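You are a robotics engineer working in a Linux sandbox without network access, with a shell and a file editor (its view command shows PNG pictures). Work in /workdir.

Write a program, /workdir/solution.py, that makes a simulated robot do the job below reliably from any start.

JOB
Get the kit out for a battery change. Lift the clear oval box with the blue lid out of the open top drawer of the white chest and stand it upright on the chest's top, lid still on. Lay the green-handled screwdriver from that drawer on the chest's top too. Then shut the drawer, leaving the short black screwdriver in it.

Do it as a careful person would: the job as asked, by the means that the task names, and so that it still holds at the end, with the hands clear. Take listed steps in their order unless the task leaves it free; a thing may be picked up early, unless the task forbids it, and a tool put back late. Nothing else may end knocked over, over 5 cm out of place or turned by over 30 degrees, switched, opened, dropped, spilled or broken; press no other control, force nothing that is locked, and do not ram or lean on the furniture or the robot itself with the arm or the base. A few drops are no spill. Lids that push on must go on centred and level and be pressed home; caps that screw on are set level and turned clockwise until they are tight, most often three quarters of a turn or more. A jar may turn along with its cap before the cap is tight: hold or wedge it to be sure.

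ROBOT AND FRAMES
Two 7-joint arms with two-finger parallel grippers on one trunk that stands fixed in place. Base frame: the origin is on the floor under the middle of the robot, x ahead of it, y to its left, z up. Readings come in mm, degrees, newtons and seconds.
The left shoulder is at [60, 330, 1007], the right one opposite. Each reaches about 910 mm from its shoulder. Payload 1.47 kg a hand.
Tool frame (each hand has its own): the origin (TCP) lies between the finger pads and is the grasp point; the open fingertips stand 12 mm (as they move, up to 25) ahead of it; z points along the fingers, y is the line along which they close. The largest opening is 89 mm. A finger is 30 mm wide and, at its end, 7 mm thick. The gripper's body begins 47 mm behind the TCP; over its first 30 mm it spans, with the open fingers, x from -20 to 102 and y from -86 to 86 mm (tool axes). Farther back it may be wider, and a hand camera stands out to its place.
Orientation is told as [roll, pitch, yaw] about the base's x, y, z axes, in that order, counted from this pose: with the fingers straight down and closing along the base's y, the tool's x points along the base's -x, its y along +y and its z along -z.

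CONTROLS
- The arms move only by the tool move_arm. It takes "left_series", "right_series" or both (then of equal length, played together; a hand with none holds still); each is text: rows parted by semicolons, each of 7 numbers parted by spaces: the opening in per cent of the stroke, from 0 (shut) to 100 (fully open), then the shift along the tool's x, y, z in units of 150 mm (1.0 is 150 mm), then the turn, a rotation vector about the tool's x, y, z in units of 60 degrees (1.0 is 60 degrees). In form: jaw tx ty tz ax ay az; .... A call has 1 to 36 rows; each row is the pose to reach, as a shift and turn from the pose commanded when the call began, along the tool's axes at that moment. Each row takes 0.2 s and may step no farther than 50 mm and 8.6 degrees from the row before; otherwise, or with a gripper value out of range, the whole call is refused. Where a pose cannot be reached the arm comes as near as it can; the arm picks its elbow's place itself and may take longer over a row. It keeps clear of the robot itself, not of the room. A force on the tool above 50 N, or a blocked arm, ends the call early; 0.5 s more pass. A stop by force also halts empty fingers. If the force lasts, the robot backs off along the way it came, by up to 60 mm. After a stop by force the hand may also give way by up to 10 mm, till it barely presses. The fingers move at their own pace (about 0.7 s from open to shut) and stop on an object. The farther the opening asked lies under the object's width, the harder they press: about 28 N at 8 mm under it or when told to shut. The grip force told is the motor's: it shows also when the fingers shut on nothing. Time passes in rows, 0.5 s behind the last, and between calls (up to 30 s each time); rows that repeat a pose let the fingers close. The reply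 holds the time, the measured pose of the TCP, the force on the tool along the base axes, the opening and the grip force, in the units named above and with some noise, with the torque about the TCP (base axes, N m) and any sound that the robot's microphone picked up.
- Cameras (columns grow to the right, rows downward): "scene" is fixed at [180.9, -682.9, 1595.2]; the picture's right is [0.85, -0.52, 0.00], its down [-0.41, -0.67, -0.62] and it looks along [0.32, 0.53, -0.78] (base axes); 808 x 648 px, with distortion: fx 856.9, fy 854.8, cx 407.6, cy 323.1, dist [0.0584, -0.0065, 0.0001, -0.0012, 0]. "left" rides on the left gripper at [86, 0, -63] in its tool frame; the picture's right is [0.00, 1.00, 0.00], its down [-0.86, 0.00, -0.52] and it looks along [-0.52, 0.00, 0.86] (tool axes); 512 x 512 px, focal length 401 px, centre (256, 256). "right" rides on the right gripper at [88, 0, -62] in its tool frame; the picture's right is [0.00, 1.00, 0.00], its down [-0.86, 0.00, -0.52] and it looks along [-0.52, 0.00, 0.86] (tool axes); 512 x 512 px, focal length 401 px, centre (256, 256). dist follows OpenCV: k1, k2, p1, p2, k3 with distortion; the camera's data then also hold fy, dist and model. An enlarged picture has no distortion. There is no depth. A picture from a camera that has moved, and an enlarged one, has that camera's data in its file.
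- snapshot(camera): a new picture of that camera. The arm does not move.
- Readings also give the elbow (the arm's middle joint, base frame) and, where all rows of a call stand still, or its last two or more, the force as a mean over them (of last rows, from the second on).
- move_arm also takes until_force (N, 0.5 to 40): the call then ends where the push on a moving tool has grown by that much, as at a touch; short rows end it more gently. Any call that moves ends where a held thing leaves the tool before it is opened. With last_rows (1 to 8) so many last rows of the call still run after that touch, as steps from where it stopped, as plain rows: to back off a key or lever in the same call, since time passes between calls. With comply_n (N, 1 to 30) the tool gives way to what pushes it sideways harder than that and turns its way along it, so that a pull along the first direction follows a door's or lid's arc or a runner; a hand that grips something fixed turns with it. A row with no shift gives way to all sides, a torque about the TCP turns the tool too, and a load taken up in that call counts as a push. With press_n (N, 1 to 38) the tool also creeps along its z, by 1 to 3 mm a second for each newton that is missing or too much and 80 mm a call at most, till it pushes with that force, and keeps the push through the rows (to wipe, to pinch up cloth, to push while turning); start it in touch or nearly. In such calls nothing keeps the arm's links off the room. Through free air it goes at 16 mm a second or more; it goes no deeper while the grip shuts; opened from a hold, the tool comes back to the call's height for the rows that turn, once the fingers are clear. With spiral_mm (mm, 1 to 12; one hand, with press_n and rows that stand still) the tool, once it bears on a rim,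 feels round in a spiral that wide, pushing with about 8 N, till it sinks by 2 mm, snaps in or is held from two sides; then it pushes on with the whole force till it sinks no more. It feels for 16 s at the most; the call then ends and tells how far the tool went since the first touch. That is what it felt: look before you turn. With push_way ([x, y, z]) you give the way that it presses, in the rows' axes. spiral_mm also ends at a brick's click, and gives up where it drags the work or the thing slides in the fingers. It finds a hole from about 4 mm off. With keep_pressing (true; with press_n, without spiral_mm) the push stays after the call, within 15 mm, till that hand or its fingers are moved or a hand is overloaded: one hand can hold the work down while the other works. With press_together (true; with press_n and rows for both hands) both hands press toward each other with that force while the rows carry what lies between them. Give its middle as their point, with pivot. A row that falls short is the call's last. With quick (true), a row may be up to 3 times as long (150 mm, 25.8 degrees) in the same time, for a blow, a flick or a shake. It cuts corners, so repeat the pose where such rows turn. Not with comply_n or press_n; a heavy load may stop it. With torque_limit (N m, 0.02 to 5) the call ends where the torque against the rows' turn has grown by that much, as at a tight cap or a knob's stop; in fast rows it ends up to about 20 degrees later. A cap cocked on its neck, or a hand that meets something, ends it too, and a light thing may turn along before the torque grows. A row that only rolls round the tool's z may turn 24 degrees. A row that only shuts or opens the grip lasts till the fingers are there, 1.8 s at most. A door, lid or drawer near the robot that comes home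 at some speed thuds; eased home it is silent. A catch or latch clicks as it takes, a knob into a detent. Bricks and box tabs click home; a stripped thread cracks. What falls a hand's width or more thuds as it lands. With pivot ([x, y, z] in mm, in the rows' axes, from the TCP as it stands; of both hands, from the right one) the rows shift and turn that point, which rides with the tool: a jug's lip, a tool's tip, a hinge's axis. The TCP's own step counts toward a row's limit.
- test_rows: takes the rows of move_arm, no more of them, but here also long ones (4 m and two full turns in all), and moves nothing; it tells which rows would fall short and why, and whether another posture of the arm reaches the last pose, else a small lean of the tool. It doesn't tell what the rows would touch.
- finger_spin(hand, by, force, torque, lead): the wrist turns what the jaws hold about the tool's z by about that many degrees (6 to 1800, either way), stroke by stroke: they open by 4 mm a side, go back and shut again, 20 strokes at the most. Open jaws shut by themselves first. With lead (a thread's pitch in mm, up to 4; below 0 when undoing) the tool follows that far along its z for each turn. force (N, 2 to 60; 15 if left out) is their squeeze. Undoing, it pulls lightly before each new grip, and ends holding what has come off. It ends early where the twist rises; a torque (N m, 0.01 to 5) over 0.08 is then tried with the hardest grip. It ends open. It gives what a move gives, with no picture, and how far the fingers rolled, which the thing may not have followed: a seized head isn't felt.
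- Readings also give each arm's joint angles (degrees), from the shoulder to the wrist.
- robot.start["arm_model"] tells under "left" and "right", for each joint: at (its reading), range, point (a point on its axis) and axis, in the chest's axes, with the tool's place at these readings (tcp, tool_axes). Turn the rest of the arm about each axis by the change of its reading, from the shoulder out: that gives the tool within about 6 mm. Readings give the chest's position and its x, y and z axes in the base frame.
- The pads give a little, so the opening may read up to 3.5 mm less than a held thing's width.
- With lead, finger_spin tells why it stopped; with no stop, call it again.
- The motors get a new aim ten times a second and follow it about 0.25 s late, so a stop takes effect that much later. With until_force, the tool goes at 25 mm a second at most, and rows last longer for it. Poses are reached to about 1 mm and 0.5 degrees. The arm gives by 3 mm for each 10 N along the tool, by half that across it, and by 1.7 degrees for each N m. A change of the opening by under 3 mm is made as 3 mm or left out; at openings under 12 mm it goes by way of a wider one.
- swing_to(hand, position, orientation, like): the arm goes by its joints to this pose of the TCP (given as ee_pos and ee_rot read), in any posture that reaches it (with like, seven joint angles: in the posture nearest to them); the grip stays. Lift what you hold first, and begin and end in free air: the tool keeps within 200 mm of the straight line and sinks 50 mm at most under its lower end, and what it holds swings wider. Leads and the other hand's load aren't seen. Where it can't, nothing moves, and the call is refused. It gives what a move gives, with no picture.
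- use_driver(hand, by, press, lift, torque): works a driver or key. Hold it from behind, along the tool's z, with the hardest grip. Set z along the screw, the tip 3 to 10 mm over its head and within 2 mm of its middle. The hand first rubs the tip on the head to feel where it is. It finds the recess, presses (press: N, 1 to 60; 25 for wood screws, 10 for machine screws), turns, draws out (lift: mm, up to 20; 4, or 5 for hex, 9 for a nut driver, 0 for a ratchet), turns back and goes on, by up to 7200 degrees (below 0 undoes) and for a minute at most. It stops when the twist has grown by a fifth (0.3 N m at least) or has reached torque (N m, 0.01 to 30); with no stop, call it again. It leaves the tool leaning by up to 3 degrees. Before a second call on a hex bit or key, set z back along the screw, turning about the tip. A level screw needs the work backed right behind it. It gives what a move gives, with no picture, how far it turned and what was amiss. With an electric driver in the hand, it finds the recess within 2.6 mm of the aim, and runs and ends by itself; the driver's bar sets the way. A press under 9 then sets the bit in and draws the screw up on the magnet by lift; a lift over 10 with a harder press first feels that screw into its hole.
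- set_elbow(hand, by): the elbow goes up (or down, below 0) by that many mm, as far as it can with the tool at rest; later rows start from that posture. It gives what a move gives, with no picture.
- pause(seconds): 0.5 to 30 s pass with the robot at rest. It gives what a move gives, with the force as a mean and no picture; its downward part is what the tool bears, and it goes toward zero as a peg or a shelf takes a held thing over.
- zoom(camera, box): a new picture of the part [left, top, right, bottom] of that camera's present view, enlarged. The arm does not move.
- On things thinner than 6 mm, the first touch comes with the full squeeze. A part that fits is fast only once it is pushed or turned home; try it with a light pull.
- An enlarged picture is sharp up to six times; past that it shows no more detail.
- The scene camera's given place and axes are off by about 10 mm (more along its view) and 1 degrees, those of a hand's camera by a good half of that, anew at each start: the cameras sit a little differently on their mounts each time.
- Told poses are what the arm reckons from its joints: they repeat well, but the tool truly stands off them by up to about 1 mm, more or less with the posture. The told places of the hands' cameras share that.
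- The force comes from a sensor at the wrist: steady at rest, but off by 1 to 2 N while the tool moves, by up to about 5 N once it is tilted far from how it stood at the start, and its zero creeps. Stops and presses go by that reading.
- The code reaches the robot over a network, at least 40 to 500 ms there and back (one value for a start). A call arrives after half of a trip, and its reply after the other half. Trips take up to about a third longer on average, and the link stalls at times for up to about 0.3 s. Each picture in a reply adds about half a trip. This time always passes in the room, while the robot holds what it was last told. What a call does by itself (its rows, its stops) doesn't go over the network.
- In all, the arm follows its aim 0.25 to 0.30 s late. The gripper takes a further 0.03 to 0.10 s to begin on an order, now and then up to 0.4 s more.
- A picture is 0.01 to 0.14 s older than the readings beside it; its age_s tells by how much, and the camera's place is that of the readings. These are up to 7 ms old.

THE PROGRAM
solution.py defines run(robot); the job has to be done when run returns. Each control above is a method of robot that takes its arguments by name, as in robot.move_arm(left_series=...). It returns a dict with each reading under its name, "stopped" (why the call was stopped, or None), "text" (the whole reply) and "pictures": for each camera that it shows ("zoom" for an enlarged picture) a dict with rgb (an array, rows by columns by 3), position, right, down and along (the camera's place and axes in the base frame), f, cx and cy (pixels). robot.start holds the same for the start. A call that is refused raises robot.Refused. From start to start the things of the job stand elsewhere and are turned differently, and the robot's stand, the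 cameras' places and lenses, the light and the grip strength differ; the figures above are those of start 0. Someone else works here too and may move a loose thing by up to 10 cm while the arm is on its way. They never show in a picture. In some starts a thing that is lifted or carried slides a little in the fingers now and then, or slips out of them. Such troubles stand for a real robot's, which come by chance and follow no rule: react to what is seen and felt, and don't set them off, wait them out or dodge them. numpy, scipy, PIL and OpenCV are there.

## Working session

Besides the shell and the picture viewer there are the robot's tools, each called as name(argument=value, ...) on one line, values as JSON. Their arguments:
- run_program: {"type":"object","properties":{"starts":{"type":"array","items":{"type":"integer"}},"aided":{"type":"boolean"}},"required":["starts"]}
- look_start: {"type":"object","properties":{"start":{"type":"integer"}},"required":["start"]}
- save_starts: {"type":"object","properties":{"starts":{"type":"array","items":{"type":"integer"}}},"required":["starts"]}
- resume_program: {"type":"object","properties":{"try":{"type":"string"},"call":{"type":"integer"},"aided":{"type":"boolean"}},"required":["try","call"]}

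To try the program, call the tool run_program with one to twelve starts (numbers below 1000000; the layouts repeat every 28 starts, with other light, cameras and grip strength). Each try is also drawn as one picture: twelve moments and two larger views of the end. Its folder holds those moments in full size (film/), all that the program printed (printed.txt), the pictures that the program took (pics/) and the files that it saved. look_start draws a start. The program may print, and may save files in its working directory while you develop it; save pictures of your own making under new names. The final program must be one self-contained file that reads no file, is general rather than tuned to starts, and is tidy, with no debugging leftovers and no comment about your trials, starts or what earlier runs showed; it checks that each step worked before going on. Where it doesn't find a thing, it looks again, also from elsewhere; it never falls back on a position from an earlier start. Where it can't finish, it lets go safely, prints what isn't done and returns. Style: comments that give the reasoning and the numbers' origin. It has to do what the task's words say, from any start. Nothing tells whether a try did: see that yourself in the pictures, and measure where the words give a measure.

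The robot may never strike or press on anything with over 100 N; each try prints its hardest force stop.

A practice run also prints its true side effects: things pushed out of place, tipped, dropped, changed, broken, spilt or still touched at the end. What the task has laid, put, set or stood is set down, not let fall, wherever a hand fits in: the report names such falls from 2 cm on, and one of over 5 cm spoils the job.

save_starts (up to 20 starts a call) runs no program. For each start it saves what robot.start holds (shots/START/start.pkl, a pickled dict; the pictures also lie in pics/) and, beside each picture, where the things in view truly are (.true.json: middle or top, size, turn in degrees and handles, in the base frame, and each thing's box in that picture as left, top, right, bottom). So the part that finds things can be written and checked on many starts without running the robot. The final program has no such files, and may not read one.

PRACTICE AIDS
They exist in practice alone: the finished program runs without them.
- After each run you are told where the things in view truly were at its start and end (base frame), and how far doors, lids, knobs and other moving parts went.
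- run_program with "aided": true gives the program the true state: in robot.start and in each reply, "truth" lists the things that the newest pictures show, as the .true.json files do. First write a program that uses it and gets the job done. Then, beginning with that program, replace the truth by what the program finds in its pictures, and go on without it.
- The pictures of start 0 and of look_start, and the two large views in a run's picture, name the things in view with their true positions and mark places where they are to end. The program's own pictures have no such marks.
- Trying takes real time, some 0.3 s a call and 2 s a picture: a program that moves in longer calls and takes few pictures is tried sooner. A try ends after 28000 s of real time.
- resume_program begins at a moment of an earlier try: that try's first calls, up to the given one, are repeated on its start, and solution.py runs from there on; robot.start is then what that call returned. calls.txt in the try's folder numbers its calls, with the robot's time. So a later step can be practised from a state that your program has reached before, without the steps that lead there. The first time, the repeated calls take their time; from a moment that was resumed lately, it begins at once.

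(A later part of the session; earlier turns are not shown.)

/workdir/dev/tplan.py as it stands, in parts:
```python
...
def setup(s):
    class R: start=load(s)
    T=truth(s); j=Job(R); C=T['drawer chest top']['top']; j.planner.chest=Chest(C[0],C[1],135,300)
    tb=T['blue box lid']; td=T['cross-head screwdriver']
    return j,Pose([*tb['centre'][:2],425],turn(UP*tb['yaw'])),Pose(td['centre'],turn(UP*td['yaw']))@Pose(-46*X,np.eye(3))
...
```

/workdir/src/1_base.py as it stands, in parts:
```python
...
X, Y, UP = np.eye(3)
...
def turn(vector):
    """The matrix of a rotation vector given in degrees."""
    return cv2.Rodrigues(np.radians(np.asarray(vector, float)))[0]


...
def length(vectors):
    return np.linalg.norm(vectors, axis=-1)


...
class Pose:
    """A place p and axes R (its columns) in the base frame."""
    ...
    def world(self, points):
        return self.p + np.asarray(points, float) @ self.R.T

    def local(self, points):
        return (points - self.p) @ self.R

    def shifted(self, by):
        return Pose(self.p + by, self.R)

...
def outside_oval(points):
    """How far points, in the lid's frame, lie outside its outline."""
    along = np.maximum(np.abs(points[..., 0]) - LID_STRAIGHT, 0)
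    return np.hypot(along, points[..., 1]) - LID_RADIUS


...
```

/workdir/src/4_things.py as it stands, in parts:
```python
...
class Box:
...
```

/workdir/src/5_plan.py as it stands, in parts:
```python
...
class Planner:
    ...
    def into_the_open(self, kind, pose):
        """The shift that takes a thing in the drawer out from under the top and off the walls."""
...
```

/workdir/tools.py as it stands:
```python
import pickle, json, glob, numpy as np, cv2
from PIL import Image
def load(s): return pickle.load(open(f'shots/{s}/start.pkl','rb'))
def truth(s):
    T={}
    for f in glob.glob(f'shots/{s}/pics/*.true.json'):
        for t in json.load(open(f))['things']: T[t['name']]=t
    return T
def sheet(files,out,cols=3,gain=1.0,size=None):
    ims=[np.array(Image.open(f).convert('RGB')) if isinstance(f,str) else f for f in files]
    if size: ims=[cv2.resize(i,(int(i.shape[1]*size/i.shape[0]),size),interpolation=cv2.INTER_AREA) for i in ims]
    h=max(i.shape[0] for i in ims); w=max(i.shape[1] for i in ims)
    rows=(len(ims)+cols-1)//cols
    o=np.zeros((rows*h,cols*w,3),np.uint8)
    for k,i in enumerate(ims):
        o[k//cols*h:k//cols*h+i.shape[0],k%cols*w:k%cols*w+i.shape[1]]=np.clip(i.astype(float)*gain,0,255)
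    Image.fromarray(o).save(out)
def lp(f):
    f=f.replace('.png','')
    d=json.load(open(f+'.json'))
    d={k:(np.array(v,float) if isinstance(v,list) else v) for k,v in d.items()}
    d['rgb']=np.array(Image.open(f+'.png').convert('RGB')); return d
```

```bash
cd /workdir && cat src/6*.py
```

```text
# ----------------------------------------------------------------- the job

GOOD_FIT = 0.75     # share of the chest's edges; shade and glare hide up to a fifth of them
MOST_TRIES = 10     # for each thing


class Job:
    def __init__(self, robot):
        readings = dict(robot.start)
        self.arms = [Arm(robot, name, readings) for name in ("left", "right")]
        self.planner = Planner(self.arms)
        self.active = None      # the arm that is out of its park, if any

    def swing(self, arm, pose, joints):
        """Bring a hand to a pose in free air; only one arm is out at a time."""
        if self.active is not arm or not self.planner.swing_clear(arm, arm.joints, joints):
            self.park()
        self.active = arm
        arm.swing(pose, joints)

    def park(self):
        arm = self.active
        if arm:
            arm.swing(park_pose(arm), arm.posture(park_pose(arm)))
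            self.active = None

    def withdraw(self):
        """Take the empty hand up into free air, out from under the top if need be."""
        arm = self.active
        if not arm or arm.pose.p[2] > TRAVEL_Z - 10:
            return
        pose = arm.pose
        back = pose.shifted(-NEAR * pose.R[:, 2])
        inward = (self.planner.chest.drawer_middle() - pose.p) * [1, 1, 0]
        corners = [back.shifted(share * inward) for share in (0, 0.25, 0.5, 0.75)]
        ways = [[back, corner, corner.at_height(TRAVEL_Z)] for corner in corners]
        # The first way that has room enough, or else the one that has most.
        way = max(ways, key=lambda way: min(
            self.planner.hand_clearance(polyline(way, 15), arm.opening), LEAST_ROOM))
        arm.go(back, step=6)
        arm.go(*way[1:], step=12)

    def attempt(self, action, *arguments):
        """Try the action and take the hand clear; gives whether it worked."""
        try:
            action(*arguments)
            return True
        except Setback as setback:
            print(f"Setback: {setback}.")
            return False
        finally:
            self.withdraw()

    def views(self, targets, arms):
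        """Pictures of the targets, each from a new side."""
        for arm in arms:
            sides = [self.planner.viewpoints(arm, target) for target in targets]
            for viewpoint in filter(None, itertools.chain(*itertools.zip_longest(*sides))):
                if self.attempt(self.swing, arm, *viewpoint):
                    yield arm.open_look()

    def find_chest(self):
        """Look round from near the shoulders till the chest is made out; gives the pictures."""
        for arm in self.arms:
            # Nothing is known of the room yet, so the hand is drawn in before it swings.
            arm.move(line(arm.pose, Pose((340, arm.side * 190, 900), arm.pose.R), 25))
            self.active = arm
            self.park()
        views = [arm.look() for arm in self.arms]
        headings = [-25, 25, 60]
        while True:
            self.planner.chest, _, agreement = fit_chest(views, search_chest(views))
            if agreement > GOOD_FIT:
                return views
            if not headings:
                raise Setback("the chest isn't seen from any side")
            heading = headings.pop(0)
            for arm in self.arms:
                parked = park_pose(arm)
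                turned = turn(UP * heading * arm.side) @ parked.R
                arm.go(Pose(parked.p + [40, -70 * arm.side, 40], turned))
                views.append(arm.look())
                arm.go(parked)

    def survey(self):
        """Find the chest's exact place, and the errors of the cameras' mounts."""
        planner, views = self.planner, self.find_chest()
        # Views from opposite sides part a camera's error from the chest's place.
        sources = [self.views([planner.chest.drawer_middle()], [arm]) for arm in self.arms[::-1]]
        for _ in range(3):
            for source in sources:
                views += itertools.islice(source, 2)
            chest, errors, agreement = fit_chest(views, planner.chest)
            if agreement > GOOD_FIT:
                planner.chest = chest
                for arm in self.arms:
                    arm.mount_error = errors[arm.name]
                return
        raise Setback("the pictures don't agree on the chest's place")

    def locate(self, kind):
        """Look for the thing, from ever new sides till it is seen."""
        planner = self.planner
        targets = [planner.chest.drawer_middle(), planner.chest.frame.world([60, 0, TOP_Z + 40])]
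        last = planner.things.get(kind)
        if last and last.p[2] > TRAY_Z[1]:
            targets.reverse()
        here = [self.active.open_look()] if self.active else []
        arms = sorted(self.arms, key=lambda arm: arm is not self.active)
        for view in itertools.chain(here, self.views(targets, arms)):
            pose = kind.see(view, planner.chest)
            if pose:
                planner.things[kind] = pose
                return pose
        raise Setback(f"{kind.name} isn't seen from any side")

    def on_top(self, kind, pose):
        """Whether it rests on the top, inside its edges by three times a look's error."""
        return abs(pose.p[2] - kind.rest - TOP_Z) < 8 and self.planner.edge_margin(kind, pose) > 12

    def look_closer(self, arm, kind, pose):
        """The thing's pose by a look from close by, or None if that doesn't make it out."""
        seen = kind.see(arm.look(), self.planner.chest, glimpse=True)
        if not seen:
            return None
        shift = (seen.p - pose.p) * [1, 1, 0]
        spin = wrap(heading_of(seen.R[:, 0]) - heading_of(pose.R[:, 0]), 180)
        if length(shift) > 15 or abs(spin) > 10:    # well over the error of a look
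            self.planner.things[kind] = seen
            raise Setback(f"{kind.name} has moved")
        return Pose(pose.p + shift, turn(UP * spin) @ pose.R)

    def come_near(self, approach):
        """Come down fast while the fingertips are above every board, then slowly."""
        arm, (entry, beside, near) = approach.arm, approach.way
        self.swing(arm, entry, approach.entry)
        arm.opening = approach.opening
        arm.go(beside.at_height(max(beside.p[2], TOP_Z) + 45), step=15)
        arm.creep(beside, near)

    def take(self, plan, kind, pose, seen_twice):
        """Grip it. A thing seen twice at one place needs no look from close by to confirm it."""
        arm = plan.approach.arm
        self.come_near(plan.approach)
        closer = self.look_closer(arm, kind, pose)
        if not closer and not seen_twice:
            raise Setback(f"{kind.name} isn't seen where it was")
        pose = closer or pose
        taking = pose @ plan.grip.taking
        down = taking.R[:, 2]
        arm.creep(taking.shifted(-NEAR * down), taking.shifted(-20 * down))
        # The rim is only 6 mm high and the handle's middle 9, so the depth is found by touch.
        arm.touch(26 * down, 4)
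        off = abs((taking.p - arm.pose.p) @ down)
        if off > 3.5:
            raise Setback(f"the fingers ended {off:.0f} mm off their depth at {kind.name}")
        arm.set_jaws(0)
        if not kind.held[0] < arm.width < kind.held[1]:
            raise Setback(f"the jaws shut to {arm.width:.0f} mm at {kind.name}")
        self.look_closer(arm, kind, pose)       # it may have been moved since the last look

    def carry(self, plan, kind):
        arm = plan.approach.arm
        arm.creep(*plan.way[:2])
        arm.go(*plan.way[2:], step=15, degrees=5)
        if not arm.holds:
            raise Setback(f"{kind.name} has slipped out")

    def set_down(self, plan, kind):
        """Lower it by touch, as it may have slid in the fingers."""
        arm, level = plan.approach.arm, plan.setting.p[2]
        met = arm.lower(level + 15, 4, step=4) or arm.lower(level - 10, 4)
        if arm.holds and arm.pose.p[2] > level + 6:
            met = arm.lower(level - 10, 9)      # it hangs askew: a firmer push levels it
        if not arm.holds:
            raise Setback(f"{kind.name} has slipped out")
        if not met or arm.pose.p[2] > level + 20:
            raise Setback(f"{kind.name} didn't come to rest on the top")
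        self.planner.things[kind] = arm.pose @ plan.grip.setting.inverse()

    def put_back(self, plan):
        """Retrace the way with what is still held, and set it down where it came from."""
        arm, lifted = plan.approach.arm, plan.way[0]
        if arm.pose.p[2] > lifted.p[2] - LIFT / 2:
            way = polyline(plan.way, 8, 3)
            reached = np.argmin([length(pose.p - arm.pose.p) for pose in way])
            arm.move(polyline([arm.pose, *way[reached::-1]], 9))
        arm.lower(lifted.p[2] - LIFT - 10, 4)

    def transfer(self, plan, kind, pose, seen_twice):
        arm = plan.approach.arm
        try:
            self.take(plan, kind, pose, seen_twice)
            self.carry(plan, kind)
            self.set_down(plan, kind)
        except Setback:
            if arm.holds:
                self.put_back(plan)
            raise
        finally:
            if arm.opening == 0:
                arm.set_jaws(kind.opening)

    def rake(self, approach, hook, pull):
        """Draw the screwdriver away from a board that leaves no room for the jaws."""
        arm = approach.arm
        self.come_near(approach)
        arm.creep(hook.shifted(15 * UP))
        arm.lower(hook.p[2] - 6, 3)
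        # A millimetre deeper gives about 3 N, for a hold on the handle's back.
        arm.move(line(arm.pose.shifted(-UP), arm.pose.shifted(pull - UP), 2), until_force=12)
        arm.creep(arm.pose.shifted(LIFT * UP), approach.way[1])

    def bring_out(self, kind):
        """Work at the thing till it has been set down on the top and is seen resting there."""
        grips, plan, pose, set_down = list(kind.grips()), None, None, True
        for tries in itertools.count():
            before, pose = pose, self.locate(kind)
            if set_down and self.on_top(kind, pose):
                return
            unmoved = bool(before) and length(pose.p - before.p) < 7
            if plan and unmoved:
                # Nothing has changed, so the same hold would fail in the same way.
                failed = plan.grip.taking.p
                grips = [grip._replace(cost=grip.cost + 50 * (length(grip.taking.p - failed) < 9))
                         for grip in grips]
            plan = self.planner.plan_transfer(kind, pose, grips)
            stuck = not plan and kind is Driver and pose.p[2] < TRAY_Z[1]
            rake = self.planner.plan_rake(pose) if stuck else None
            if tries == MOST_TRIES or not (plan or rake):
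                if not self.on_top(kind, pose):
                    raise Setback(f"no hand gets {kind.name} onto the top")
                print(f"Left where it fell on the top, without being set down: {kind.name}.")
                return
            if plan:
                set_down = self.attempt(self.transfer, plan, kind, pose, unmoved)
            else:
                self.attempt(self.rake, *rake)

    def push(self, approach, home):
        planner, arm = self.planner, approach.arm
        outward = planner.chest.frame.R[:, 0]
        self.come_near(approach)
        arm.creep(home.shifted(outward * (planner.chest.out + 15)))
        # A drawer may take 35 N; more than that is a jam, and isn't forced.
        jammed = arm.touch(min((home.p - arm.pose.p) @ outward + 22, 0) * outward, 40, step=4)
        shut = False
        for force in () if jammed else (10, 25, 38):
            # Its catch draws it in from 12 mm on. It is shut if the front
            # then stands firm, flush with the top within the fit's 5 mm.
            firm = arm.touch(-50 * outward, force, step=1.4)
            shut = firm and (arm.pose.p - home.p) @ outward < 5
            if shut:
                break
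        planner.chest = planner.chest.with_drawer(max((arm.pose.p - home.p) @ outward, 0))
        arm.move(line(arm.pose, arm.pose.shifted(50 * outward), 10))
        if not shut:
            raise Setback(f"the drawer stopped {planner.chest.out:.0f} mm short of home")

    def shut_drawer(self):
        plans = itertools.islice(self.planner.pushes(), 3)
        if not any(self.attempt(self.push, *plan) for plan in plans):
            raise Setback("no hand gets the drawer home")


def run(robot):
    job = Job(robot)
    steps = [("find the chest", job.survey),
             ("stand the box on the chest's top", lambda: job.bring_out(Box)),
             ("lay the green screwdriver on the top", lambda: job.bring_out(Driver)),
             ("see that the box still stands there", lambda: job.bring_out(Box)),
             ("shut the drawer", job.shut_drawer),
             ("see the box on the top at the end", lambda: job.bring_out(Box)),
             ("see the screwdriver on the top at the end", lambda: job.bring_out(Driver))]
    try:
        while steps:
            steps[0][1]()
            steps.pop(0)
        print("The box and the green screwdriver are on the chest's top, and the drawer is shut.")
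    except Setback as setback:
        print(f"Given up, as {setback}. Not done: {'; '.join(name for name, _ in steps)}.")
    try:
        job.withdraw()
        job.park()
    except Setback as setback:
        print(f"The hands may not be clear, as {setback}.")
```

```bash
cd /workdir && cat build.sh dev/wrap.py dev/mkfault.py dev/ed.py dev/cache.py dev/t7.py; ls dev
```

```text
#!/bin/sh
# build.sh [extra files]: joins the sources (and any development add-ons) into solution.py
cd /workdir; cat src/[1-6]_*.py "$@" > solution.py; python3 -m py_compile solution.py


# ---- development wrapper (not part of the final file)
import pickle as _pickle, time as _time, traceback as _tb
np.set_printoptions(precision=1, suppress=True, linewidth=200)
_LOG = []
_VIEWS = []
_JOB = []
def _log(*a): _LOG.append(' '.join(str(x) for x in a))
class _Spy:
    def __init__(s, r): s._r = r; s.start = r.start; s.Refused = r.Refused; s.n = 0
    def __getattr__(s, name):
        f = getattr(s._r, name)
        def g(**k):
            rep = f(**k); s.n += 1
            who = '/'.join(x.name for x in _tb.extract_stack()[-6:-1] if x.name not in ('call', 'move', 'run', '_run'))
            h = k.get('hand') or k.get('camera') or ('left' if 'left_series' in k else 'right')
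            if name == 'snapshot':
                _VIEWS.append((h, s.n, dict(rep['pictures'][h], who=who, mount={a.name: a.mount_error for a in _JOB[0].arms}[h] if _JOB else None, chest=_JOB[0].planner.chest.numbers if _JOB else None), rep.get('truth')))
                _log(s.n, who, h, [(t['name'][:5], t['centre'], t['yaw'], t['tilt']) for t in rep.get('truth', []) if t['name'][:5] in ('blue ', 'cross')])
            elif 't' in rep:
                extra = {a: b for a, b in rep.items() if a not in s.start and 'allow' not in a and 'mean force' not in a and not a.startswith('stopped')}
                _log(s.n, 't', rep['t'], who, h, rep[h + '_ee_pos'], rep[h + '_ee_rot'], 'F', rep[h + '_wrist_force'], 'w', rep[h + '_gripper_width'], rep[h + '_gripper_force'],
                     np.round(rep[h + '_joint angles']).astype(int), (rep['stopped'] or '').replace('the force on the tool changed by as much as was asked; the commanded pose now lies on the row\'s line, as far along as the tool got', 'TOUCH')[:200], extra or '')
                if (extra and 'shut_drawer' not in who) or (rep['stopped'] and 'as was asked' not in rep['stopped']): print(s.n, rep['t'], who, (rep['stopped'] or '')[:220], extra or '')
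            return rep
        return g
def _trace(cls, name, fmt):
    f = getattr(cls, name)
    def g(*a, **k):
        t = _time.time(); r = f(*a, **k); _log('  >>', name, fmt(r, *a), '(%.1fs)' % (_time.time() - t)); return r
    setattr(cls, name, g)
def _p(p): return p and f'{p.p} {heading_of(p.R[:, 0]):.1f}'
_trace(Job, 'survey', lambda r, j: _JOB.append(j) or (j.planner.chest.numbers, [a.mount_error for a in j.arms]))
_trace(Job, 'locate', lambda r, j, k: (k.name, _p(r)))
_trace(Job, 'look_closer', lambda r, *a: _p(r))
_trace(Planner, 'plan_transfer', lambda r, pl, *a: r and (r.approach.arm.name, round(float(r.cost)), r.grip.cost, round(float(r.approach.room)), r.grip.taking.p, r.grip.taking.R[:, 2], _p(pl.chest.frame.inverse() @ r.setting @ r.grip.setting.inverse())))
_trace(Planner, 'plan_rake', lambda r, pl, p: r and (r[0].arm.name, round(float(r[0].room)), p.local(r[1].p), (p.R.T @ r[1].R).round(2).tolist()))
_run = run
def run(robot):
    try: _run(_Spy(robot))
    finally:
        open('log.txt', 'w').write('\n'.join(_LOG) + '\n')
        _pickle.dump([(h, n, {k: v for k, v in p.items() if k != 'rgb'}, t) for h, n, p, t in _VIEWS], open('views.pkl', 'wb'))
import sys; sys.path.insert(0,'/workdir')
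from tools import *
def make(F):
    table={tuple(load(s)['left_ee_pos']):f for s,f in F.items()}
    open('/workdir/dev/fault.py','w').write('''
_TABLE=%r
_F=[]
def _fault(*key):
    for f in _F:
        if f[:len(key)]==key: _F.remove(f); print('FAULT',f); _log('FAULT',f); return f
_pt=Planner.plan_transfer
Planner.plan_transfer=lambda s,k,p,g: None if k is Driver and _fault('rake') else _pt(s,k,p,g)
_loc=Job.locate
def _locate(s,k):
    p=_loc(s,k); f=_fault('fake',k.__name__)
    if f:
        p=Pose(p.p+unit((s.planner.chest.drawer_middle()-p.p)*[1,1,0])*f[2],turn(UP*f[3])@p.R); s.planner.things[k]=p
    return p
Job.locate=_locate
_car=Job.carry
def _carry(s,plan,k):
    f=_fault('drop',k.__name__); arm=plan.approach.arm
    if not f:
        _car(s,plan,k)
        if _fault('putback',k.__name__): raise Setback('injected')
        return
    arm.go(*plan.way[:2],step=7)
    w=plan.way; mid=line(w[2],w[3],5)
    arm.go(*{'low':[w[1].shifted(40*UP)],'high':[w[2]],'mid':[w[2],mid[len(mid)//2]],'over':w[2:]}[f[2]],step=15,degrees=5)
    arm.set_jaws(k.opening); arm.set_jaws(0); raise Setback('injected')
Job.carry=_carry
_run2=run
def run(robot):
    key=min(_TABLE,key=lambda k: length(np.subtract(k,robot.start['left_ee_pos'])))
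    _F.extend(_TABLE[key]); _run2(robot)
'''%table)
def sub(path, old, new):
    s=open(path).read(); assert s.count(old)==1,(path,old[:60],s.count(old)); open(path,'w').write(s.replace(old,new))
def between(path, a, b, new):
    s=open(path).read(); i=s.index(a); j=s.index(b,i) if b else len(s); open(path,'w').write(s[:i]+new+s[j:])
B,S,A,T,P,J=['/workdir/src/'+f for f in ('1_base.py','2_see.py','3_arm.py','4_things.py','5_plan.py','6_job.py')]
# collects all calibrated views of aided runs, with the truth
import sys; sys.path.insert(0,'dev')
from tviews import *
def all_views(pats=('runs/009_*','runs/015_*','runs/017_*','runs/01[89]_*','runs/02*_*')):
    for d in sorted(sum((glob.glob(p) for p in pats),[])):
        if not os.path.exists(d+'/views.pkl'): continue
        R=list(run_views(d))
        if not any(T for *_,T in R): continue
        cf=d+'/cal.pkl'
        if not os.path.exists(cf):
            sv=[v for f,v,p,T in R if p['mount'] is None]
            ch,err,ag=fit_chest(sv,Chest(*R[len(sv)][2]['chest'])); pickle.dump((ch.numbers,err),open(cf,'wb'))
        n,err=pickle.load(open(cf,'rb'))
        for f,v,p,T in R:
            ch=Chest(*n[:3],n[3] if p['chest'] is None else p['chest'][3])
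            yield f,v.corrected(err[v.hand]),ch,p['who'],T
import sys; sys.path.insert(0,'dev')
from cache import *
from collections import Counter
C=Counter(); miss=[]
for f,v,ch,who,T in all_views(sys.argv[1:]):
    t=T.get('blue box lid') or T.get('oval box'); g='take' in who
    s=see_box(v,ch,g)
    if not t:
        if s: print('FALSE',f)
        continue
    tipped=t['tilt']>20
    lid=Pose(t['centre'],turn(UP*t['yaw'])).world(Box.outline[1::2]-96*UP)
    vis=(v.shows(v.project(lid))&ch.in_sight(lid,v.camera.p)).mean()
    C[g,tipped,bool(vis>0.75),bool(s)]+=1
    if not tipped and not s and vis>0.75: miss.append(f)
    if tipped and s and not g: print('TIPPED SEEN',f,t['tilt'])
for k in sorted(C): print('glimpse,tipped,visible,seen',k,C[k])
print(miss)
if miss: sheet(miss[:12],'pics/a.png',4,gain=1.5,size=300)
cache.py
dims.py
e1.py
e2.py
e3.py
e4.py
e5.py
e6.py
e7.py
ed.py
f2.py
fault.py
g.py
kin0.py
lib0.py
meas.py
mkfault.py
summ.py
t2.py
t3.py
t4.py
t5.py
t6.py
t7.py
t8.py
tcover.py
tplan.py
tpush.py
tsee.py
tviews.py
wrap.py
```

```bash
cd /workdir && cp -r src src_bak3 && cp solution.py solution_run020.py && ./build.sh dev/wrap.py && cat dev/tviews.py dev/tplan.py
```

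```text
import sys,time,os,re,ast; sys.path.insert(0,'.')
from tools import *
FW=float(os.environ.get('FW',2))
exec(''.join(open(f).read() for f in sorted(glob.glob('src/[1-6]_*.py'))))
np.set_printoptions(precision=1,suppress=True,linewidth=200)
def run_views(d):
    V=pickle.load(open(d+'/views.pkl','rb'))
    files=[f for f in sorted(glob.glob(d+'/pics/*.png')) if '/000_' not in f]
    poses=[(int(m[1]),m[2],Pose(ast.literal_eval(m[3]),Rotation.from_euler('xyz',ast.literal_eval(m[4]),degrees=True).as_matrix()@FINGERS_DOWN))
           for m in re.finditer(r'^(\d+) t \S+ \S+ (left|right) (\[.*?\]) (\[.*?\])',open(d+'/log.txt').read(),re.M)]
    for (h,n,p,t),f in zip(V,files):
        p=dict(p,rgb=np.array(Image.open(f).convert('RGB')))
        yield f,View(h,p,[q for k,hh,q in poses if hh==h and k<n][-1]),p,{x['name']:x for x in t or []}
if __name__=='__main__':
  from collections import defaultdict
  E=defaultdict(list)
  for d in sys.argv[1:]:
    last={}; R=list(run_views(d)); sv=[v for f,v,p,T in R if p['mount'] is None]
    C=[T['drawer chest top']['top'] for f,v,p,T in R if 'drawer chest top' in T][0]
    ch,err,ag=fit_chest(sv,Chest(*R[len(sv)][2]['chest']+np.array([4,-4,0.3,0])))
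    E['chest'].append(np.append(ch.numbers-[*C[:2],135,300],ag*100))
    for h in err:
        own=[v for v in sv if v.hand==h]; at,px=see_fingertips(own); E['tips'].append((own[0].corrected(err[h]).project(at)-px).ravel()); E['mount'].append(err[h])
    for f,v,p,T in R:
        for k in ('blue box lid','cross-head screwdriver','stubby flat screwdriver'):
            if k in T:
                c=np.array(T[k]['centre'])
                if k in last and length(c-last[k])>3 and abs(c[2]-last[k][2])<50: print('MOVED',f,k,last[k],c)
                last[k]=c
        v=v.corrected(err[v.hand])
        for kind,name in ((Box,'blue box lid'),(Driver,'cross-head screwdriver')):
            s=kind.see(v,ch,'take' in p['who'])
            if not s: continue
            if name not in T:
                if 'survey' not in p['who']: print('FALSE?',f,kind.name,s.p)
                continue
            t=T[name]; tp=Pose(t['centre'],turn(UP*t['yaw']))@Pose(-46*X if kind is Driver else -96*UP,np.eye(3))
            e=np.append(v.tool.R.T@(s.p-tp.p),wrap(heading_of(s.R[:,0])-t['yaw'],kind.period))
            E[kind.name,'take' in p['who'],bool(tp.p[2]>550)].append(e)
            if np.abs(e).max()>6: print(f,kind.name,p['who'],e)
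  for k,e in E.items(): e=np.array(e); print(k,len(e),'mean',e.mean(0),'sd',e.std(0),'max',np.abs(e).max(0))
import sys,time; sys.path.insert(0,'.')
from tools import *
exec(''.join(open(f).read() for f in sorted(glob.glob('src/[1-6]_*.py'))))
np.set_printoptions(precision=1,suppress=True,linewidth=200)
def setup(s):
    class R: start=load(s)
    T=truth(s); j=Job(R); C=T['drawer chest top']['top']; j.planner.chest=Chest(C[0],C[1],135,300)
    tb=T['blue box lid']; td=T['cross-head screwdriver']
    return j,Pose([*tb['centre'][:2],425],turn(UP*tb['yaw'])),Pose(td['centre'],turn(UP*td['yaw']))@Pose(-46*X,np.eye(3))
if __name__=='__main__':
  for s in map(int,sys.argv[1:]):
    j,b,d=setup(s); pl=j.planner; print(s,'views',[[len(list(pl.viewpoints(a,t))) for a in j.arms] for t in (pl.chest.drawer_middle(),pl.chest.frame.world([60,0,643]))])
    for k,p in((Box,b),(Driver,d)):
        t=time.time(); pl.things[k]=p; r=pl.plan_transfer(k,p,list(k.grips()))
        if not r: print('   NONE',k.name); continue
        e=r.setting@r.grip.setting.inverse(); pl.things[k]=e; l=pl.chest.frame.inverse()@e
        print('  ',k.name,r.approach.arm.name,round(r.cost),r.grip.cost,'room',round(r.approach.room),r.grip.taking.p,r.grip.taking.R[:,2],'place',l.p,round(heading_of(l.R[:,0])),'z',round(r.way[2].p[2]),'margin',round(pl.edge_margin(k,e)),'%.1fs'%(time.time()-t))
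    print('   push',[(r[0].arm.name,r[0].entry.round(),pl.chest.frame.local(r[1].p).round()) for r in itertools.islice(pl.pushes(),3)])
```

save_starts(starts=[16,17,18,19,20,21,22,23,24,25,26,27])

```text
shots/16: start.pkl, pics/000_scene.true.json, pics/000_right.true.json, pics/000_left.true.json
shots/17: start.pkl, pics/000_scene.true.json, pics/000_right.true.json, pics/000_left.true.json
shots/18: start.pkl, pics/000_scene.true.json, pics/000_right.true.json, pics/000_left.true.json
shots/19: start.pkl, pics/000_scene.true.json, pics/000_right.true.json, pics/000_left.true.json
shots/20: start.pkl, pics/000_scene.true.json, pics/000_right.true.json, pics/000_left.true.json
shots/21: start.pkl, pics/000_scene.true.json, pics/000_right.true.json, pics/000_left.true.json
shots/22: start.pkl, pics/000_scene.true.json, pics/000_right.true.json, pics/000_left.true.json
shots/23: start.pkl, pics/000_scene.true.json, pics/000_right.true.json, pics/000_left.true.json
shots/24: start.pkl, pics/000_scene.true.json, pics/000_right.true.json, pics/000_left.true.json
shots/25: start.pkl, pics/000_scene.true.json, pics/000_right.true.json, pics/000_left.true.json
shots/26: start.pkl, pics/000_scene.true.json, pics/000_right.true.json, pics/000_left.true.json
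shots/27: start.pkl, pics/000_scene.true.json, pics/000_right.true.json, pics/000_left.true.json
```

run_program(starts=[20,23], aided=true)

```text
start 20: the program ran to its end; ended at 217 s after 88 calls; force stops 0; side effects: none; picture: runs/022_start20/film.png
truly, at the start (base frame, mm): oval box middle [601.0, 156.0, 474.0], turned -51.0 degrees; drawer chest top top [765.0, -140.0, 603.0], turned -135.0 degrees; cross-head screwdriver middle [586.0, 32.0, 434.0], turned -42.0 degrees; top drawer middle [522.0, 104.0, 464.0], slid to 300.0 (shut 0.0, open 300.0); stubby flat screwdriver middle [565.0, -86.0, 434.0], turned -43.0 degrees; drawer lock middle [571.0, 323.0, 561.0], turned to -0.0 degrees (shut 0.0, open 90.0)
truly, at the end (base frame, mm): oval box middle [777.0, -91.0, 652.0], turned -61.0 degrees; drawer chest top top [765.0, -140.0, 603.0], turned -135.0 degrees; cross-head screwdriver middle [683.0, -228.0, 612.0], turned -45.0 degrees; top drawer middle [734.0, -108.0, 464.0], slid to -0.0 (shut 0.0, open 300.0)
truly, parts that move: top drawer slides from 0 (shut) to 300 (open) mm: 300 at the start, -0 to 300 on the way, -0 at the end; drawer lock turns from 0 (shut) to 90 (open) degrees: -0 at the start, -0 to -0 on the way, -0 at the end; middle drawer slides from 0 (shut) to 300 (open) mm: 0 at the start, 0 to 0 on the way, 0 at the end; bottom drawer slides from 0 (shut) to 300 (open) mm: 0 at the start, 0 to 0 on the way, 0 at the end
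26 67.4 carry/creep/go stopped in row 7 (right hand): the held thing left the tool; the commanded pose is now the measured one 
Setback: the right hand didn't arrive: stopped in row 7 (right hand): the held thing left the tool; the commanded pose is now the measured one.
81 204.9 attempt/push/touch stopped in row 23 (left hand): the force on the tool changed by as much as was asked; the commanded pose now lies on the row's line, as far along as the tool got {'heard': 'thud'}
The box and the green screwdriver are on the chest's top, and the drawer is shut.

start 23: the program ran to its end; ended at 203 s after 74 calls; force stops 0; side effects: none; picture: runs/022_start23/film.png
truly, at the start (base frame, mm): oval box middle [556.0, 106.0, 474.0], turned -36.0 degrees; drawer chest top top [694.0, -211.0, 603.0], turned -135.0 degrees; cross-head screwdriver middle [417.0, 37.0, 434.0], turned 93.0 degrees; top drawer middle [451.0, 33.0, 464.0], slid to 300.0 (shut 0.0, open 300.0); drawer lock middle [501.0, 252.0, 561.0], turned to -0.0 degrees (shut 0.0, open 90.0); blue box lid middle [556.0, 106.0, 521.0], turned -36.0 degrees; stubby flat screwdriver middle [510.0, -141.0, 434.0], turned -43.0 degrees
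truly, at the end (base frame, mm): oval box middle [731.0, -140.0, 652.0], turned -31.0 degrees; drawer chest top top [694.0, -211.0, 603.0], turned -135.0 degrees; cross-head screwdriver middle [617.0, -272.0, 612.0], turned 105.0 degrees; top drawer middle [663.0, -179.0, 464.0], slid to -0.0 (shut 0.0, open 300.0)
truly, parts that move: top drawer slides from 0 (shut) to 300 (open) mm: 300 at the start, -0 to 300 on the way, -0 at the end; drawer lock turns from 0 (shut) to 90 (open) degrees: -0 at the start, -0 to -0 on the way, -0 at the end; middle drawer slides from 0 (shut) to 300 (open) mm: 0 at the start, 0 to 0 on the way, 0 at the end
67 190.1 attempt/push/touch stopped in row 21 (left hand): the force on the tool changed by as much as was asked; the commanded pose now lies on the row's line, as far along as the tool got {'heard': 'thud'}
The box and the green screwdriver are on the chest's top, and the drawer is shut.
```

```bash
cd /workdir && sed -n 17,60p runs/022_start20/log.txt | cut -c1-260; grep -l "left the tool" runs/*/printed.txt; for d in $(grep -l "left the tool" runs/*/log.txt); do echo $d; grep -B3 "left the tool" $d | cut -c1-220; done
```

```text
16 bring_out/g/locate/open_look/look left [('cross', [586.0, 32.0, 434.0], -42.0, 0), ('blue ', [601.0, 156.0, 521.0], -51.0, 0)]
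  >> locate ('the oval box', '[599.3 156.6 425. ] 130.3') (1.3s)
  >> plan_transfer ('right', 8, 0, 46, array([  0. ,  47.8, 120.6]), array([ 0.,  0., -1.]), '[ 23. -40. 603.] -15.0') (0.3s)
17 t 45.2 come_near/swing/park/swing left [319.9, 270.2, 900.2] [-0.2, 0.1, -54.9] F [0.4, 0.1, 0.2] w 88.9 0.1 [ 13 -38   0 161   0  57 138]  
18 t 48.4 take/come_near/swing/swing right [544.4, 97.1, 800.1] [-0.1, -0.2, 130.3] F [0.0, 0.0, 0.1] w 88.9 0.1 [41 45  0 80  0 55 91]  
19 t 52.0 take/come_near/go right [544.4, 98.0, 647.1] [0.3, -0.1, 130.3] F [0.0, 0.1, -0.1] w 32.4 0.1 [42 62  0 75  0 42 91]  
20 t 56.6 come_near/creep/go right [563.9, 125.3, 574.6] [-0.2, 0.3, 130.3] F [-0.1, 0.0, 0.0] w 32.4 0.1 [43 82 -1 50  0 47 92]  
21 transfer/take/g/look_closer/look right [('cross', [586.0, 32.0, 434.0], -42.0, 0), ('blue ', [601.0, 156.0, 521.0], -51.0, 0)]
  >> look_closer [602.  156.8 425. ] 129.4 (0.5s)
22 t 58.0 take/creep/go right [565.3, 126.7, 565.6] [-0.2, -0.2, 129.3] F [0.1, -0.2, 0.1] w 32.4 0.1 [42 85  0 47  1 48 92]  
23 t 63.9 transfer/take/touch right [565.9, 127.1, 545.3] [-0.5, -0.1, 129.3] F [-0.9, -0.3, 2.0] w 32.4 0.0 [42 90 -1 41  1 49 92] stopped in row 26 (right hand): TOUCH 
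24 t 65.5 transfer/take/set_jaws right [566.0, 127.0, 547.1] [0.0, -0.1, 129.3] F [-0.2, 0.0, 2.9] w 7.6 27.4 [42 90 -1 40  1 50 92]  
25 transfer/take/g/look_closer/look right [('cross', [586.0, 32.0, 434.0], -42.0, 0), ('blue ', [602.0, 157.0, 522.0], -51.0, 1)]
  >> look_closer None (0.5s)
26 t 67.4 carry/creep/go right [561.5, 124.9, 570.8] [0.1, -0.1, 130.3] F [-0.1, 0.0, -0.2] w 0.0 21.8 [42 82 -1 50  1 47 92] stopped in row 7 (right hand): the held thing left the tool; the commanded pose is now the measured one 
27 t 69.0 attempt/transfer/set_jaws right [561.6, 125.0, 571.1] [0.1, -0.1, 130.3] F [0.0, -0.1, -0.1] w 32.0 0.0 [42 82 -1 50  1 47 92]  
28 t 70.7 attempt/withdraw/go right [561.7, 125.2, 598.5] [0.0, -0.1, 130.3] F [-0.1, -0.1, 0.0] w 32.0 0.0 [43 77 -1 56  1 47 92]  
29 t 74.9 attempt/withdraw/go right [561.6, 124.7, 800.6] [0.0, -0.1, 130.3] F [-0.1, -0.1, 0.1] w 32.0 0.0 [43 52 -1 67  1 61 91]  
30 t 76.7 locate/open_look/set_jaws right [561.8, 124.9, 799.9] [0.0, -0.1, 130.3] F [0.1, 0.0, 0.1] w 88.9 0.0 [43 52 -1 67  1 61 91]  
31 bring_out/g/locate/open_look/look right [('cross', [586.0, 32.0, 434.0], -42.0, 0), ('blue ', [594.0, 151.0, 521.0], -50.0, 0)]
  >> locate ('the oval box', '[594.1 150.9 425. ] 130.2') (1.7s)
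  >> plan_transfer ('right', 8, 0, 46, array([  0. ,  47.8, 120.6]), array([ 0.,  0., -1.]), '[ 23. -40. 603.] -15.0') (0.3s)
32 t 78.3 take/come_near/swing/swing right [544.2, 97.3, 799.4] [0.0, -0.1, 130.3] F [0.1, -0.1, -0.2] w 88.9 0.1 [42 45 -1 80  1 55 90]  
33 t 81.2 take/come_near/go right [544.9, 97.9, 648.7] [-0.1, -0.1, 130.3] F [0.0, 0.1, 0.3] w 32.0 0.0 [42 62 -1 76  2 42 90]  
34 t 85.8 come_near/creep/go right [558.0, 119.8, 573.2] [0.0, 0.0, 129.8] F [0.2, -0.1, -0.1] w 32.0 0.1 [43 80 -2 55  2 45 91]  
35 transfer/take/g/look_closer/look right [('cross', [586.0, 32.0, 434.0], -42.0, 0), ('blue ', [594.0, 151.0, 521.0], -50.0, 0)]
  >> look_closer [594.6 151.7 425. ] 131.0 (0.5s)
36 t 87.2 take/creep/go right [558.8, 120.4, 565.9] [0.0, 0.0, 131.0] F [0.0, 0.2, -0.1] w 32.0 0.1 [43 82 -1 53  2 45 90]  
37 t 92.9 transfer/take/touch right [558.9, 120.8, 545.9] [-0.1, 0.0, 131.0] F [-0.8, -0.4, 2.0] w 32.0 0.0 [43 86 -1 48  2 46 90] stopped in row 26 (right hand): TOUCH 
38 t 94.5 transfer/take/set_jaws right [558.6, 120.3, 546.9] [0.0, 0.0, 131.0] F [0.2, -0.9, 3.0] w 7.6 27.8 [43 86 -2 48  2 46 90]  
39 transfer/take/g/look_closer/look right [('cross', [586.0, 32.0, 434.0], -42.0, 0), ('blue ', [594.0, 152.0, 522.0], -49.0, 1)]
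  >> look_closer None (0.6s)
40 t 97.8 carry/creep/go right [544.3, 98.1, 571.9] [0.2, 0.0, 130.5] F [0.0, 0.1, -1.1] w 7.6 27.7 [43 74 -2 67  2 39 90]  
41 t 105.1 transfer/carry/go right [729.7, -118.2, 756.3] [-4.3, 0.3, 120.1] F [-0.2, -0.5, -1.4] w 7.6 27.5 [21 59 -6 64  7 54 74]  
42 t 106.7 set_down/lower/touch right [729.8, -117.7, 739.4] [-4.2, 0.3, 119.6] F [-0.3, -0.3, -1.3] w 7.6 27.8 [21 61 -6 63  7 52 74]  
43 t 110.0 set_down/lower/touch right [730.2, -117.9, 724.6] [-4.2, 0.2, 119.6] F [-0.2, -0.5, 0.3] w 7.6 27.8 [21 62 -6 62  7 51 74] stopped in row 13 (right hand): TOUCH 
44 t 111.6 attempt/transfer/set_jaws right [730.2, -117.9, 724.7] [-4.2, 0.2, 119.6] F [-0.2, -0.2, -0.1] w 31.7 0.0 [21 62 -6 62  7 51 74]  
45 t 113.2 attempt/withdraw/go right [728.0, -119.1, 752.8] [-4.2, 0.2, 119.6] F [-0.3, -0.2, -0.3] w 31.7 0.0 [21 59 -6 64  7 53 74]  
46 t 114.8 attempt/withdraw/go right [727.9, -118.2, 799.9] [-4.2, 0.2, 119.6] F [-0.2, -0.5, -0.2] w 31.7 0.1 [21 55 -6 64  7 58 75]  
47 t 116.4 locate/open_look/set_jaws right [728.0, -118.3, 799.9] [-4.2, 0.2, 119.6] F [-0.1, -0.3, -0.2] w 88.9 0.1 [21 55 -6 64  7 58 75]  
48 bring_out/g/locate/open_look/look right [('cross', [586.0, 32.0, 434.0], -42.0, 0), ('blue ', [777.0, -91.0, 699.0], -61.0, 0)]
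  >> locate ('the oval box', '[777.2 -89.8 603. ] -61.0') (1.4s)
49 bring_out/g/locate/open_look/look right [('cross', [586.0, 32.0, 434.0], -42.0, 0), ('blue ', [777.0, -91.0, 699.0], -61.0, 0)]
50 t 118.4 views/attempt/swing/swing right [563.9, 57.9, 810.0] [0.1, 17.0, 131.2] F [0.4, 0.3, -0.3] w 88.9 0.1 [ 48  43  -6  83 -15  56 100]  
runs/008_start5/printed.txt
runs/012_start5/printed.txt
runs/015_start94/printed.txt
runs/020_start20/printed.txt
runs/020_start23/printed.txt
runs/022_start20/printed.txt
runs/008_start5/log.txt
21 t 56.0 take/creep/go left [550.4, 158.5, 565.0] [0.1, 0.3, 144.2] F [0.2, 0.2, -0.1] w 32.0 0.1 [ 18  58   1 107  -1  15 -16]  
22 t 61.4 bring_out/take/touch left [551.2, 159.1, 546.4] [0.1, 0.3, 144.2] F [0.1, 0.1, 0.6] w 32.0 0.1 [ 18  61   1 105  -2  14 -16] stopped in row 23 (left hand): TOUCH 
23 t 63.1 bring_out/take/set_jaws left [551.7, 158.8, 547.9] [0.1, 0.4, 144.2] F [0.4, 0.2, 2.7] w 7.6 27.5 [ 18  60   1 105  -2  14 -16]  
24 t 65.4 bring_out/carry/go left [532.5, 138.6, 571.5] [-0.2, -0.3, 144.2] F [0.1, 0.5, -0.1] w 0.0 23.0 [ 22  56   0 109  -1  15 -13] stopped in row 8 (left hand): the held thing left the tool; the commanded pose is no
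runs/015_start94/log.txt
25 transfer/take/g/look_closer/look right [('cross', [358.0, 23.0, 434.0], -33.0, 0), ('blue ', [478.0, 134.0, 522.0], 129.0, 1)]
  >> look_closer None (0.8s)
26 t 72.4 transfer/carry/go right [458.0, 82.1, 571.7] [0.2, -0.1, 129.2] F [-0.6, 0.4, -1.2] w 7.6 27.9 [47 62 -1 93  2 25 96]  
27 t 73.8 transfer/carry/go right [458.3, 82.1, 614.8] [0.1, 0.0, 129.3] F [-0.1, 0.0, -0.1] w 0.0 22.6 [47 55 -1 97  2 28 96] stopped in row 4 (right hand): the held thing left the tool; the commanded pose is now the me
runs/022_start20/log.txt
24 t 65.5 transfer/take/set_jaws right [566.0, 127.0, 547.1] [0.0, -0.1, 129.3] F [-0.2, 0.0, 2.9] w 7.6 27.4 [42 90 -1 40  1 50 92]  
25 transfer/take/g/look_closer/look right [('cross', [586.0, 32.0, 434.0], -42.0, 0), ('blue ', [602.0, 157.0, 522.0], -51.0, 1)]
  >> look_closer None (0.5s)
26 t 67.4 carry/creep/go right [561.5, 124.9, 570.8] [0.1, -0.1, 130.3] F [-0.1, 0.0, -0.2] w 0.0 21.8 [42 82 -1 50  1 47 92] stopped in row 7 (right hand): the held thing left the tool; the commanded pose is now the mea
```

View /workdir/runs/020_start23/film.png

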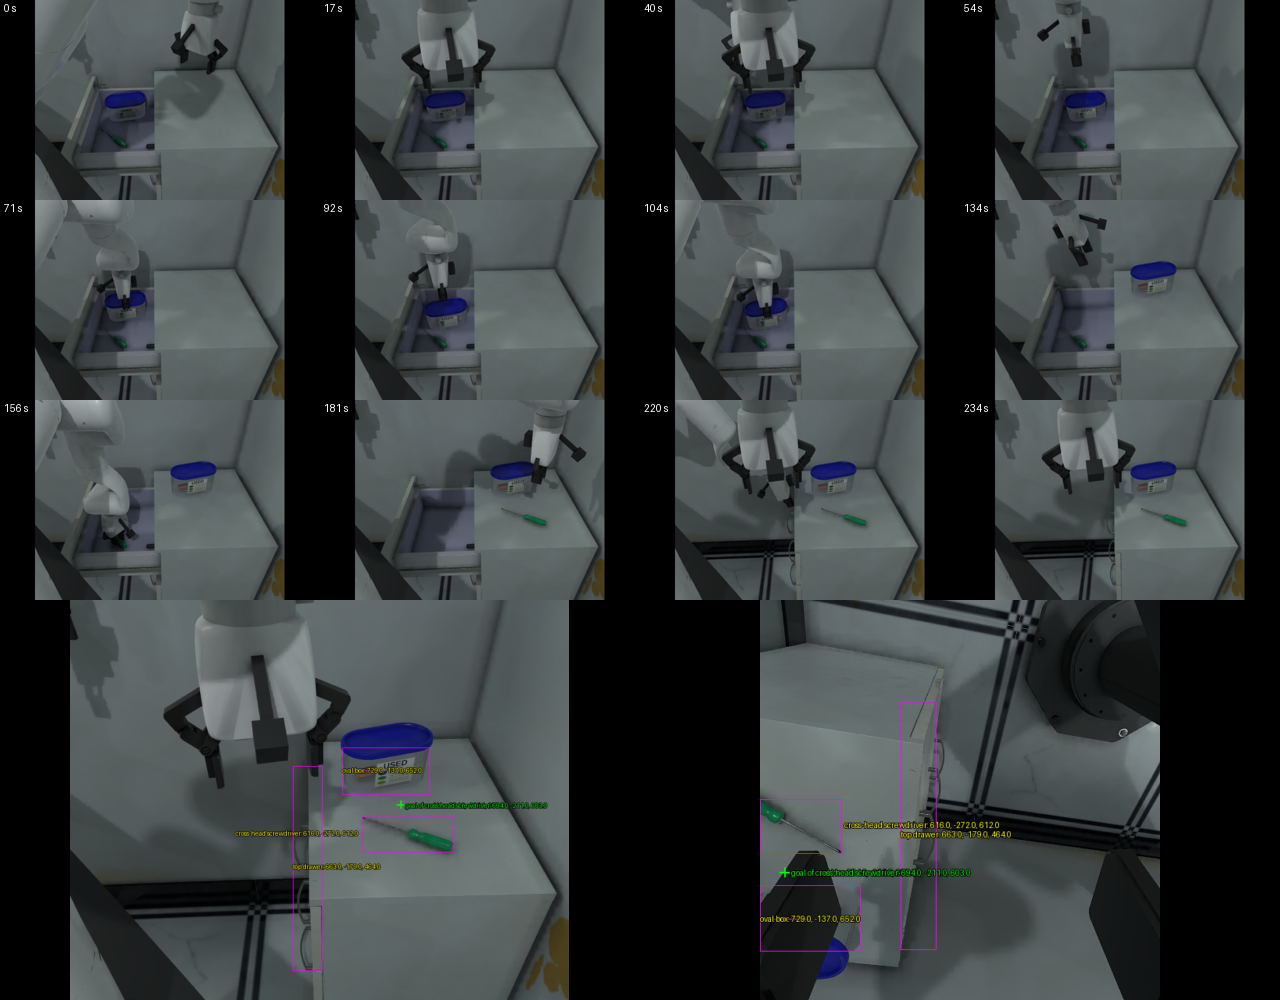

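```bash
cd /workdir && cat > dev/t9.py <<'EOF'
import sys; sys.path.insert(0,'dev')
from tplan import *
for s in range(28):
    try: j,b,d=setup(s)
    except KeyError as e: print(s,'missing',e); continue
    pl=j.planner; T=truth(s); ch=pl.chest
    g=d.world(np.outer(np.linspace(-39,39,9),X)); sh=d.world(np.outer(np.linspace(39,131,9),X))
    k=T.get('stubby flat screwdriver'); kk=Pose(k['centre'],turn(UP*k['yaw'])).world(np.outer(np.linspace(-35,35,9),X)) if k else np.full((1,3),9999.)
    l=ch.frame.local(b.world(Box.outline))
    row=f'{s:2d} room top {l[:,0].min()-185:4.0f} front {449-l[:,0].max():4.0f} sides {l[:,1].min()+185:4.0f} {185-l[:,1].max():4.0f} |'
    for m in (70,40,25,0):
        Box.margins=(20,m); a=pl.into_the_open(Box,b); q=b.shifted(a)
        row+=f' m{m}: {length(a):3.0f} g{outside_oval(q.local(g)).min()-9:4.0f} s{outside_oval(q.local(sh)).min()-3:4.0f} k{min(outside_oval(q.local(kk)).min()-9,999):4.0f} |'
    print(row)
EOF
python3 dev/t9.py
```

```text
 0 room top  -22 front  108 sides   35  197 | m70:  74 g  63 s  31 k 999 | m40:  62 g  92 s  58 k 999 | m25:  47 g  96 s  71 k 999 | m0:  22 g  97 s  85 k 999 |
 1 room top   81 front   55 sides   21  167 | m70:  50 g   8 s  18 k 999 | m40:  19 g  39 s  45 k 999 | m25:   4 g  54 s  60 k 999 | m0:   0 g  57 s  64 k 999 |
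 2 room top   -5 front   89 sides   13  223 | m70:  74 g  62 s -24 k 999 | m40:  52 g  92 s   6 k 999 | m25:  32 g 109 s  24 k 999 | m0:   5 g 127 s  44 k 999 |
 3 room top   46 front   35 sides   19  237 | m70:  52 g   8 s   3 k 999 | m40:  22 g  38 s  31 k 999 | m25:   6 g  53 s  42 k 999 | m0:   0 g  59 s  48 k 999 |
 4 room top   23 front   58 sides   37  218 | m70:  38 g 119 s 121 k 999 | m40:  17 g 149 s 151 k 999 | m25:   2 g 150 s 155 k 999 | m0:   0 g 150 s 155 k 999 |
 5 room top   45 front   35 sides   21  234 | m70:  49 g   7 s  13 k 999 | m40:  20 g  36 s  43 k 999 | m25:   4 g  52 s  59 k 999 | m0:   0 g  56 s  63 k 999 |
 6 room top   59 front   20 sides   30  228 | m70:  44 g   2 s  77 k 999 | m40:  22 g  31 s 106 k 999 | m25:   5 g  39 s 114 k 999 | m0:   0 g  39 s 114 k 999 |
 7 room top  106 front   50 sides   30  154 | m70:  45 g  45 s  25 k 124 | m40:  10 g  75 s  60 k 160 | m25:   0 g  85 s  68 k 168 | m0:   0 g  85 s  68 k 168 |
 8 room top   45 front   35 sides    5  250 | m70:  65 g  42 s   3 k 101 | m40:  35 g  72 s  24 k 129 | m25:  20 g  87 s  34 k 145 | m0:   0 g 107 s  52 k 163 |
 9 room top   64 front   17 sides   23  231 | m70:  52 g  17 s  50 k 114 | m40:  28 g  43 s  80 k 143 | m25:   8 g  53 s  97 k 162 | m0:   0 g  53 s 100 k 166 |
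10 room top   68 front   11 sides   91  168 | m70:  29 g 106 s  85 k 999 | m40:  29 g 106 s  85 k 999 | m25:  14 g 104 s  86 k 999 | m0:   0 g 103 s  89 k 999 |
11 room top   79 front    2 sides    7  241 | m70:  74 g  18 s  56 k 999 | m40:  50 g  44 s  85 k 999 | m25:  29 g  54 s  96 k 999 | m0:   0 g  65 s 108 k 999 |
12 room top    1 front   84 sides    1  233 | m70:  80 g  62 s  68 k 109 | m40:  55 g  92 s  98 k 136 | m25:  34 g 106 s 112 k 143 | m0:   0 g 132 s 135 k 156 |
13 room top   81 front   39 sides    2  194 | m70:  71 g  70 s  59 k 999 | m40:  38 g 105 s  86 k 999 | m25:  23 g 119 s 100 k 999 | m0:   0 g 141 s 123 k 999 |
14 room top   45 front   35 sides   14  241 | m70:  56 g   9 s  11 k 108 | m40:  27 g  39 s  39 k 137 | m25:  11 g  54 s  55 k 152 | m0:   0 g  65 s  65 k 163 |
15 room top   50 front   40 sides    3  223 | m70:  67 g  80 s  63 k 146 | m40:  37 g 104 s  93 k 176 | m25:  22 g 117 s 108 k 190 | m0:   0 g 138 s 131 k 212 |
16 room top   45 front   35 sides   12  243 | m70:  58 g   9 s -24 k 999 | m40:  28 g  36 s   6 k 999 | m25:  13 g  52 s  21 k 999 | m0:   0 g  64 s  34 k 999 |
17 room top  -13 front  100 sides   41  188 | m70:  64 g   8 s  53 k 162 | m40:  53 g  37 s  76 k 186 | m25:  38 g  39 s  70 k 179 | m0:  13 g  45 s  62 k 168 |
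18 room top   12 front   81 sides    9  215 | m70:  70 g  61 s  46 k 145 | m40:  42 g  91 s  75 k 172 | m25:  21 g 107 s  95 k 183 | m0:   0 g 125 s 116 k 197 |
19 missing 'blue box lid'
20 missing 'blue box lid'
21 room top  -10 front  107 sides    2  213 | m70:  90 g   8 s -15 k 109 | m40:  63 g  26 s  14 k 127 | m25:  42 g  29 s  27 k 129 | m0:  10 g  41 s  47 k 136 |
22 room top  116 front    3 sides   21  177 | m70:  75 g  -1 s  -4 k 999 | m40:  42 g  29 s   7 k 999 | m25:  22 g  50 s  18 k 999 | m0:   0 g  71 s  38 k 999 |
23 room top   45 front   35 sides    1  254 | m70:  69 g  16 s   8 k  98 | m40:  39 g  46 s  30 k 126 | m25:  24 g  61 s  38 k 142 | m0:   0 g  85 s  56 k 164 |
24 room top    6 front   73 sides   25  236 | m70:  56 g  95 s  13 k 118 | m40:  37 g 125 s  43 k 147 | m25:  19 g 139 s  57 k 157 | m0:   0 g 138 s  58 k 154 |
25 room top   90 front   62 sides   63  122 | m70:  11 g  54 s  64 k  79 | m40:   0 g  63 s  71 k  90 | m25:   0 g  63 s  71 k  90 | m0:   0 g  63 s  71 k  90 |
26 room top   80 front   74 sides   17  168 | m70:  53 g  30 s -20 k 999 | m40:  23 g  57 s   4 k 999 | m25:   8 g  71 s  18 k 999 | m0:   0 g  79 s  26 k 999 |
27 room top   -0 front  127 sides   48  144 | m70:  68 g  14 s  16 k 999 | m40:  40 g  44 s  38 k 999 | m25:  25 g  51 s  39 k 999 | m0:   0 g  67 s  39 k 999 |
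```

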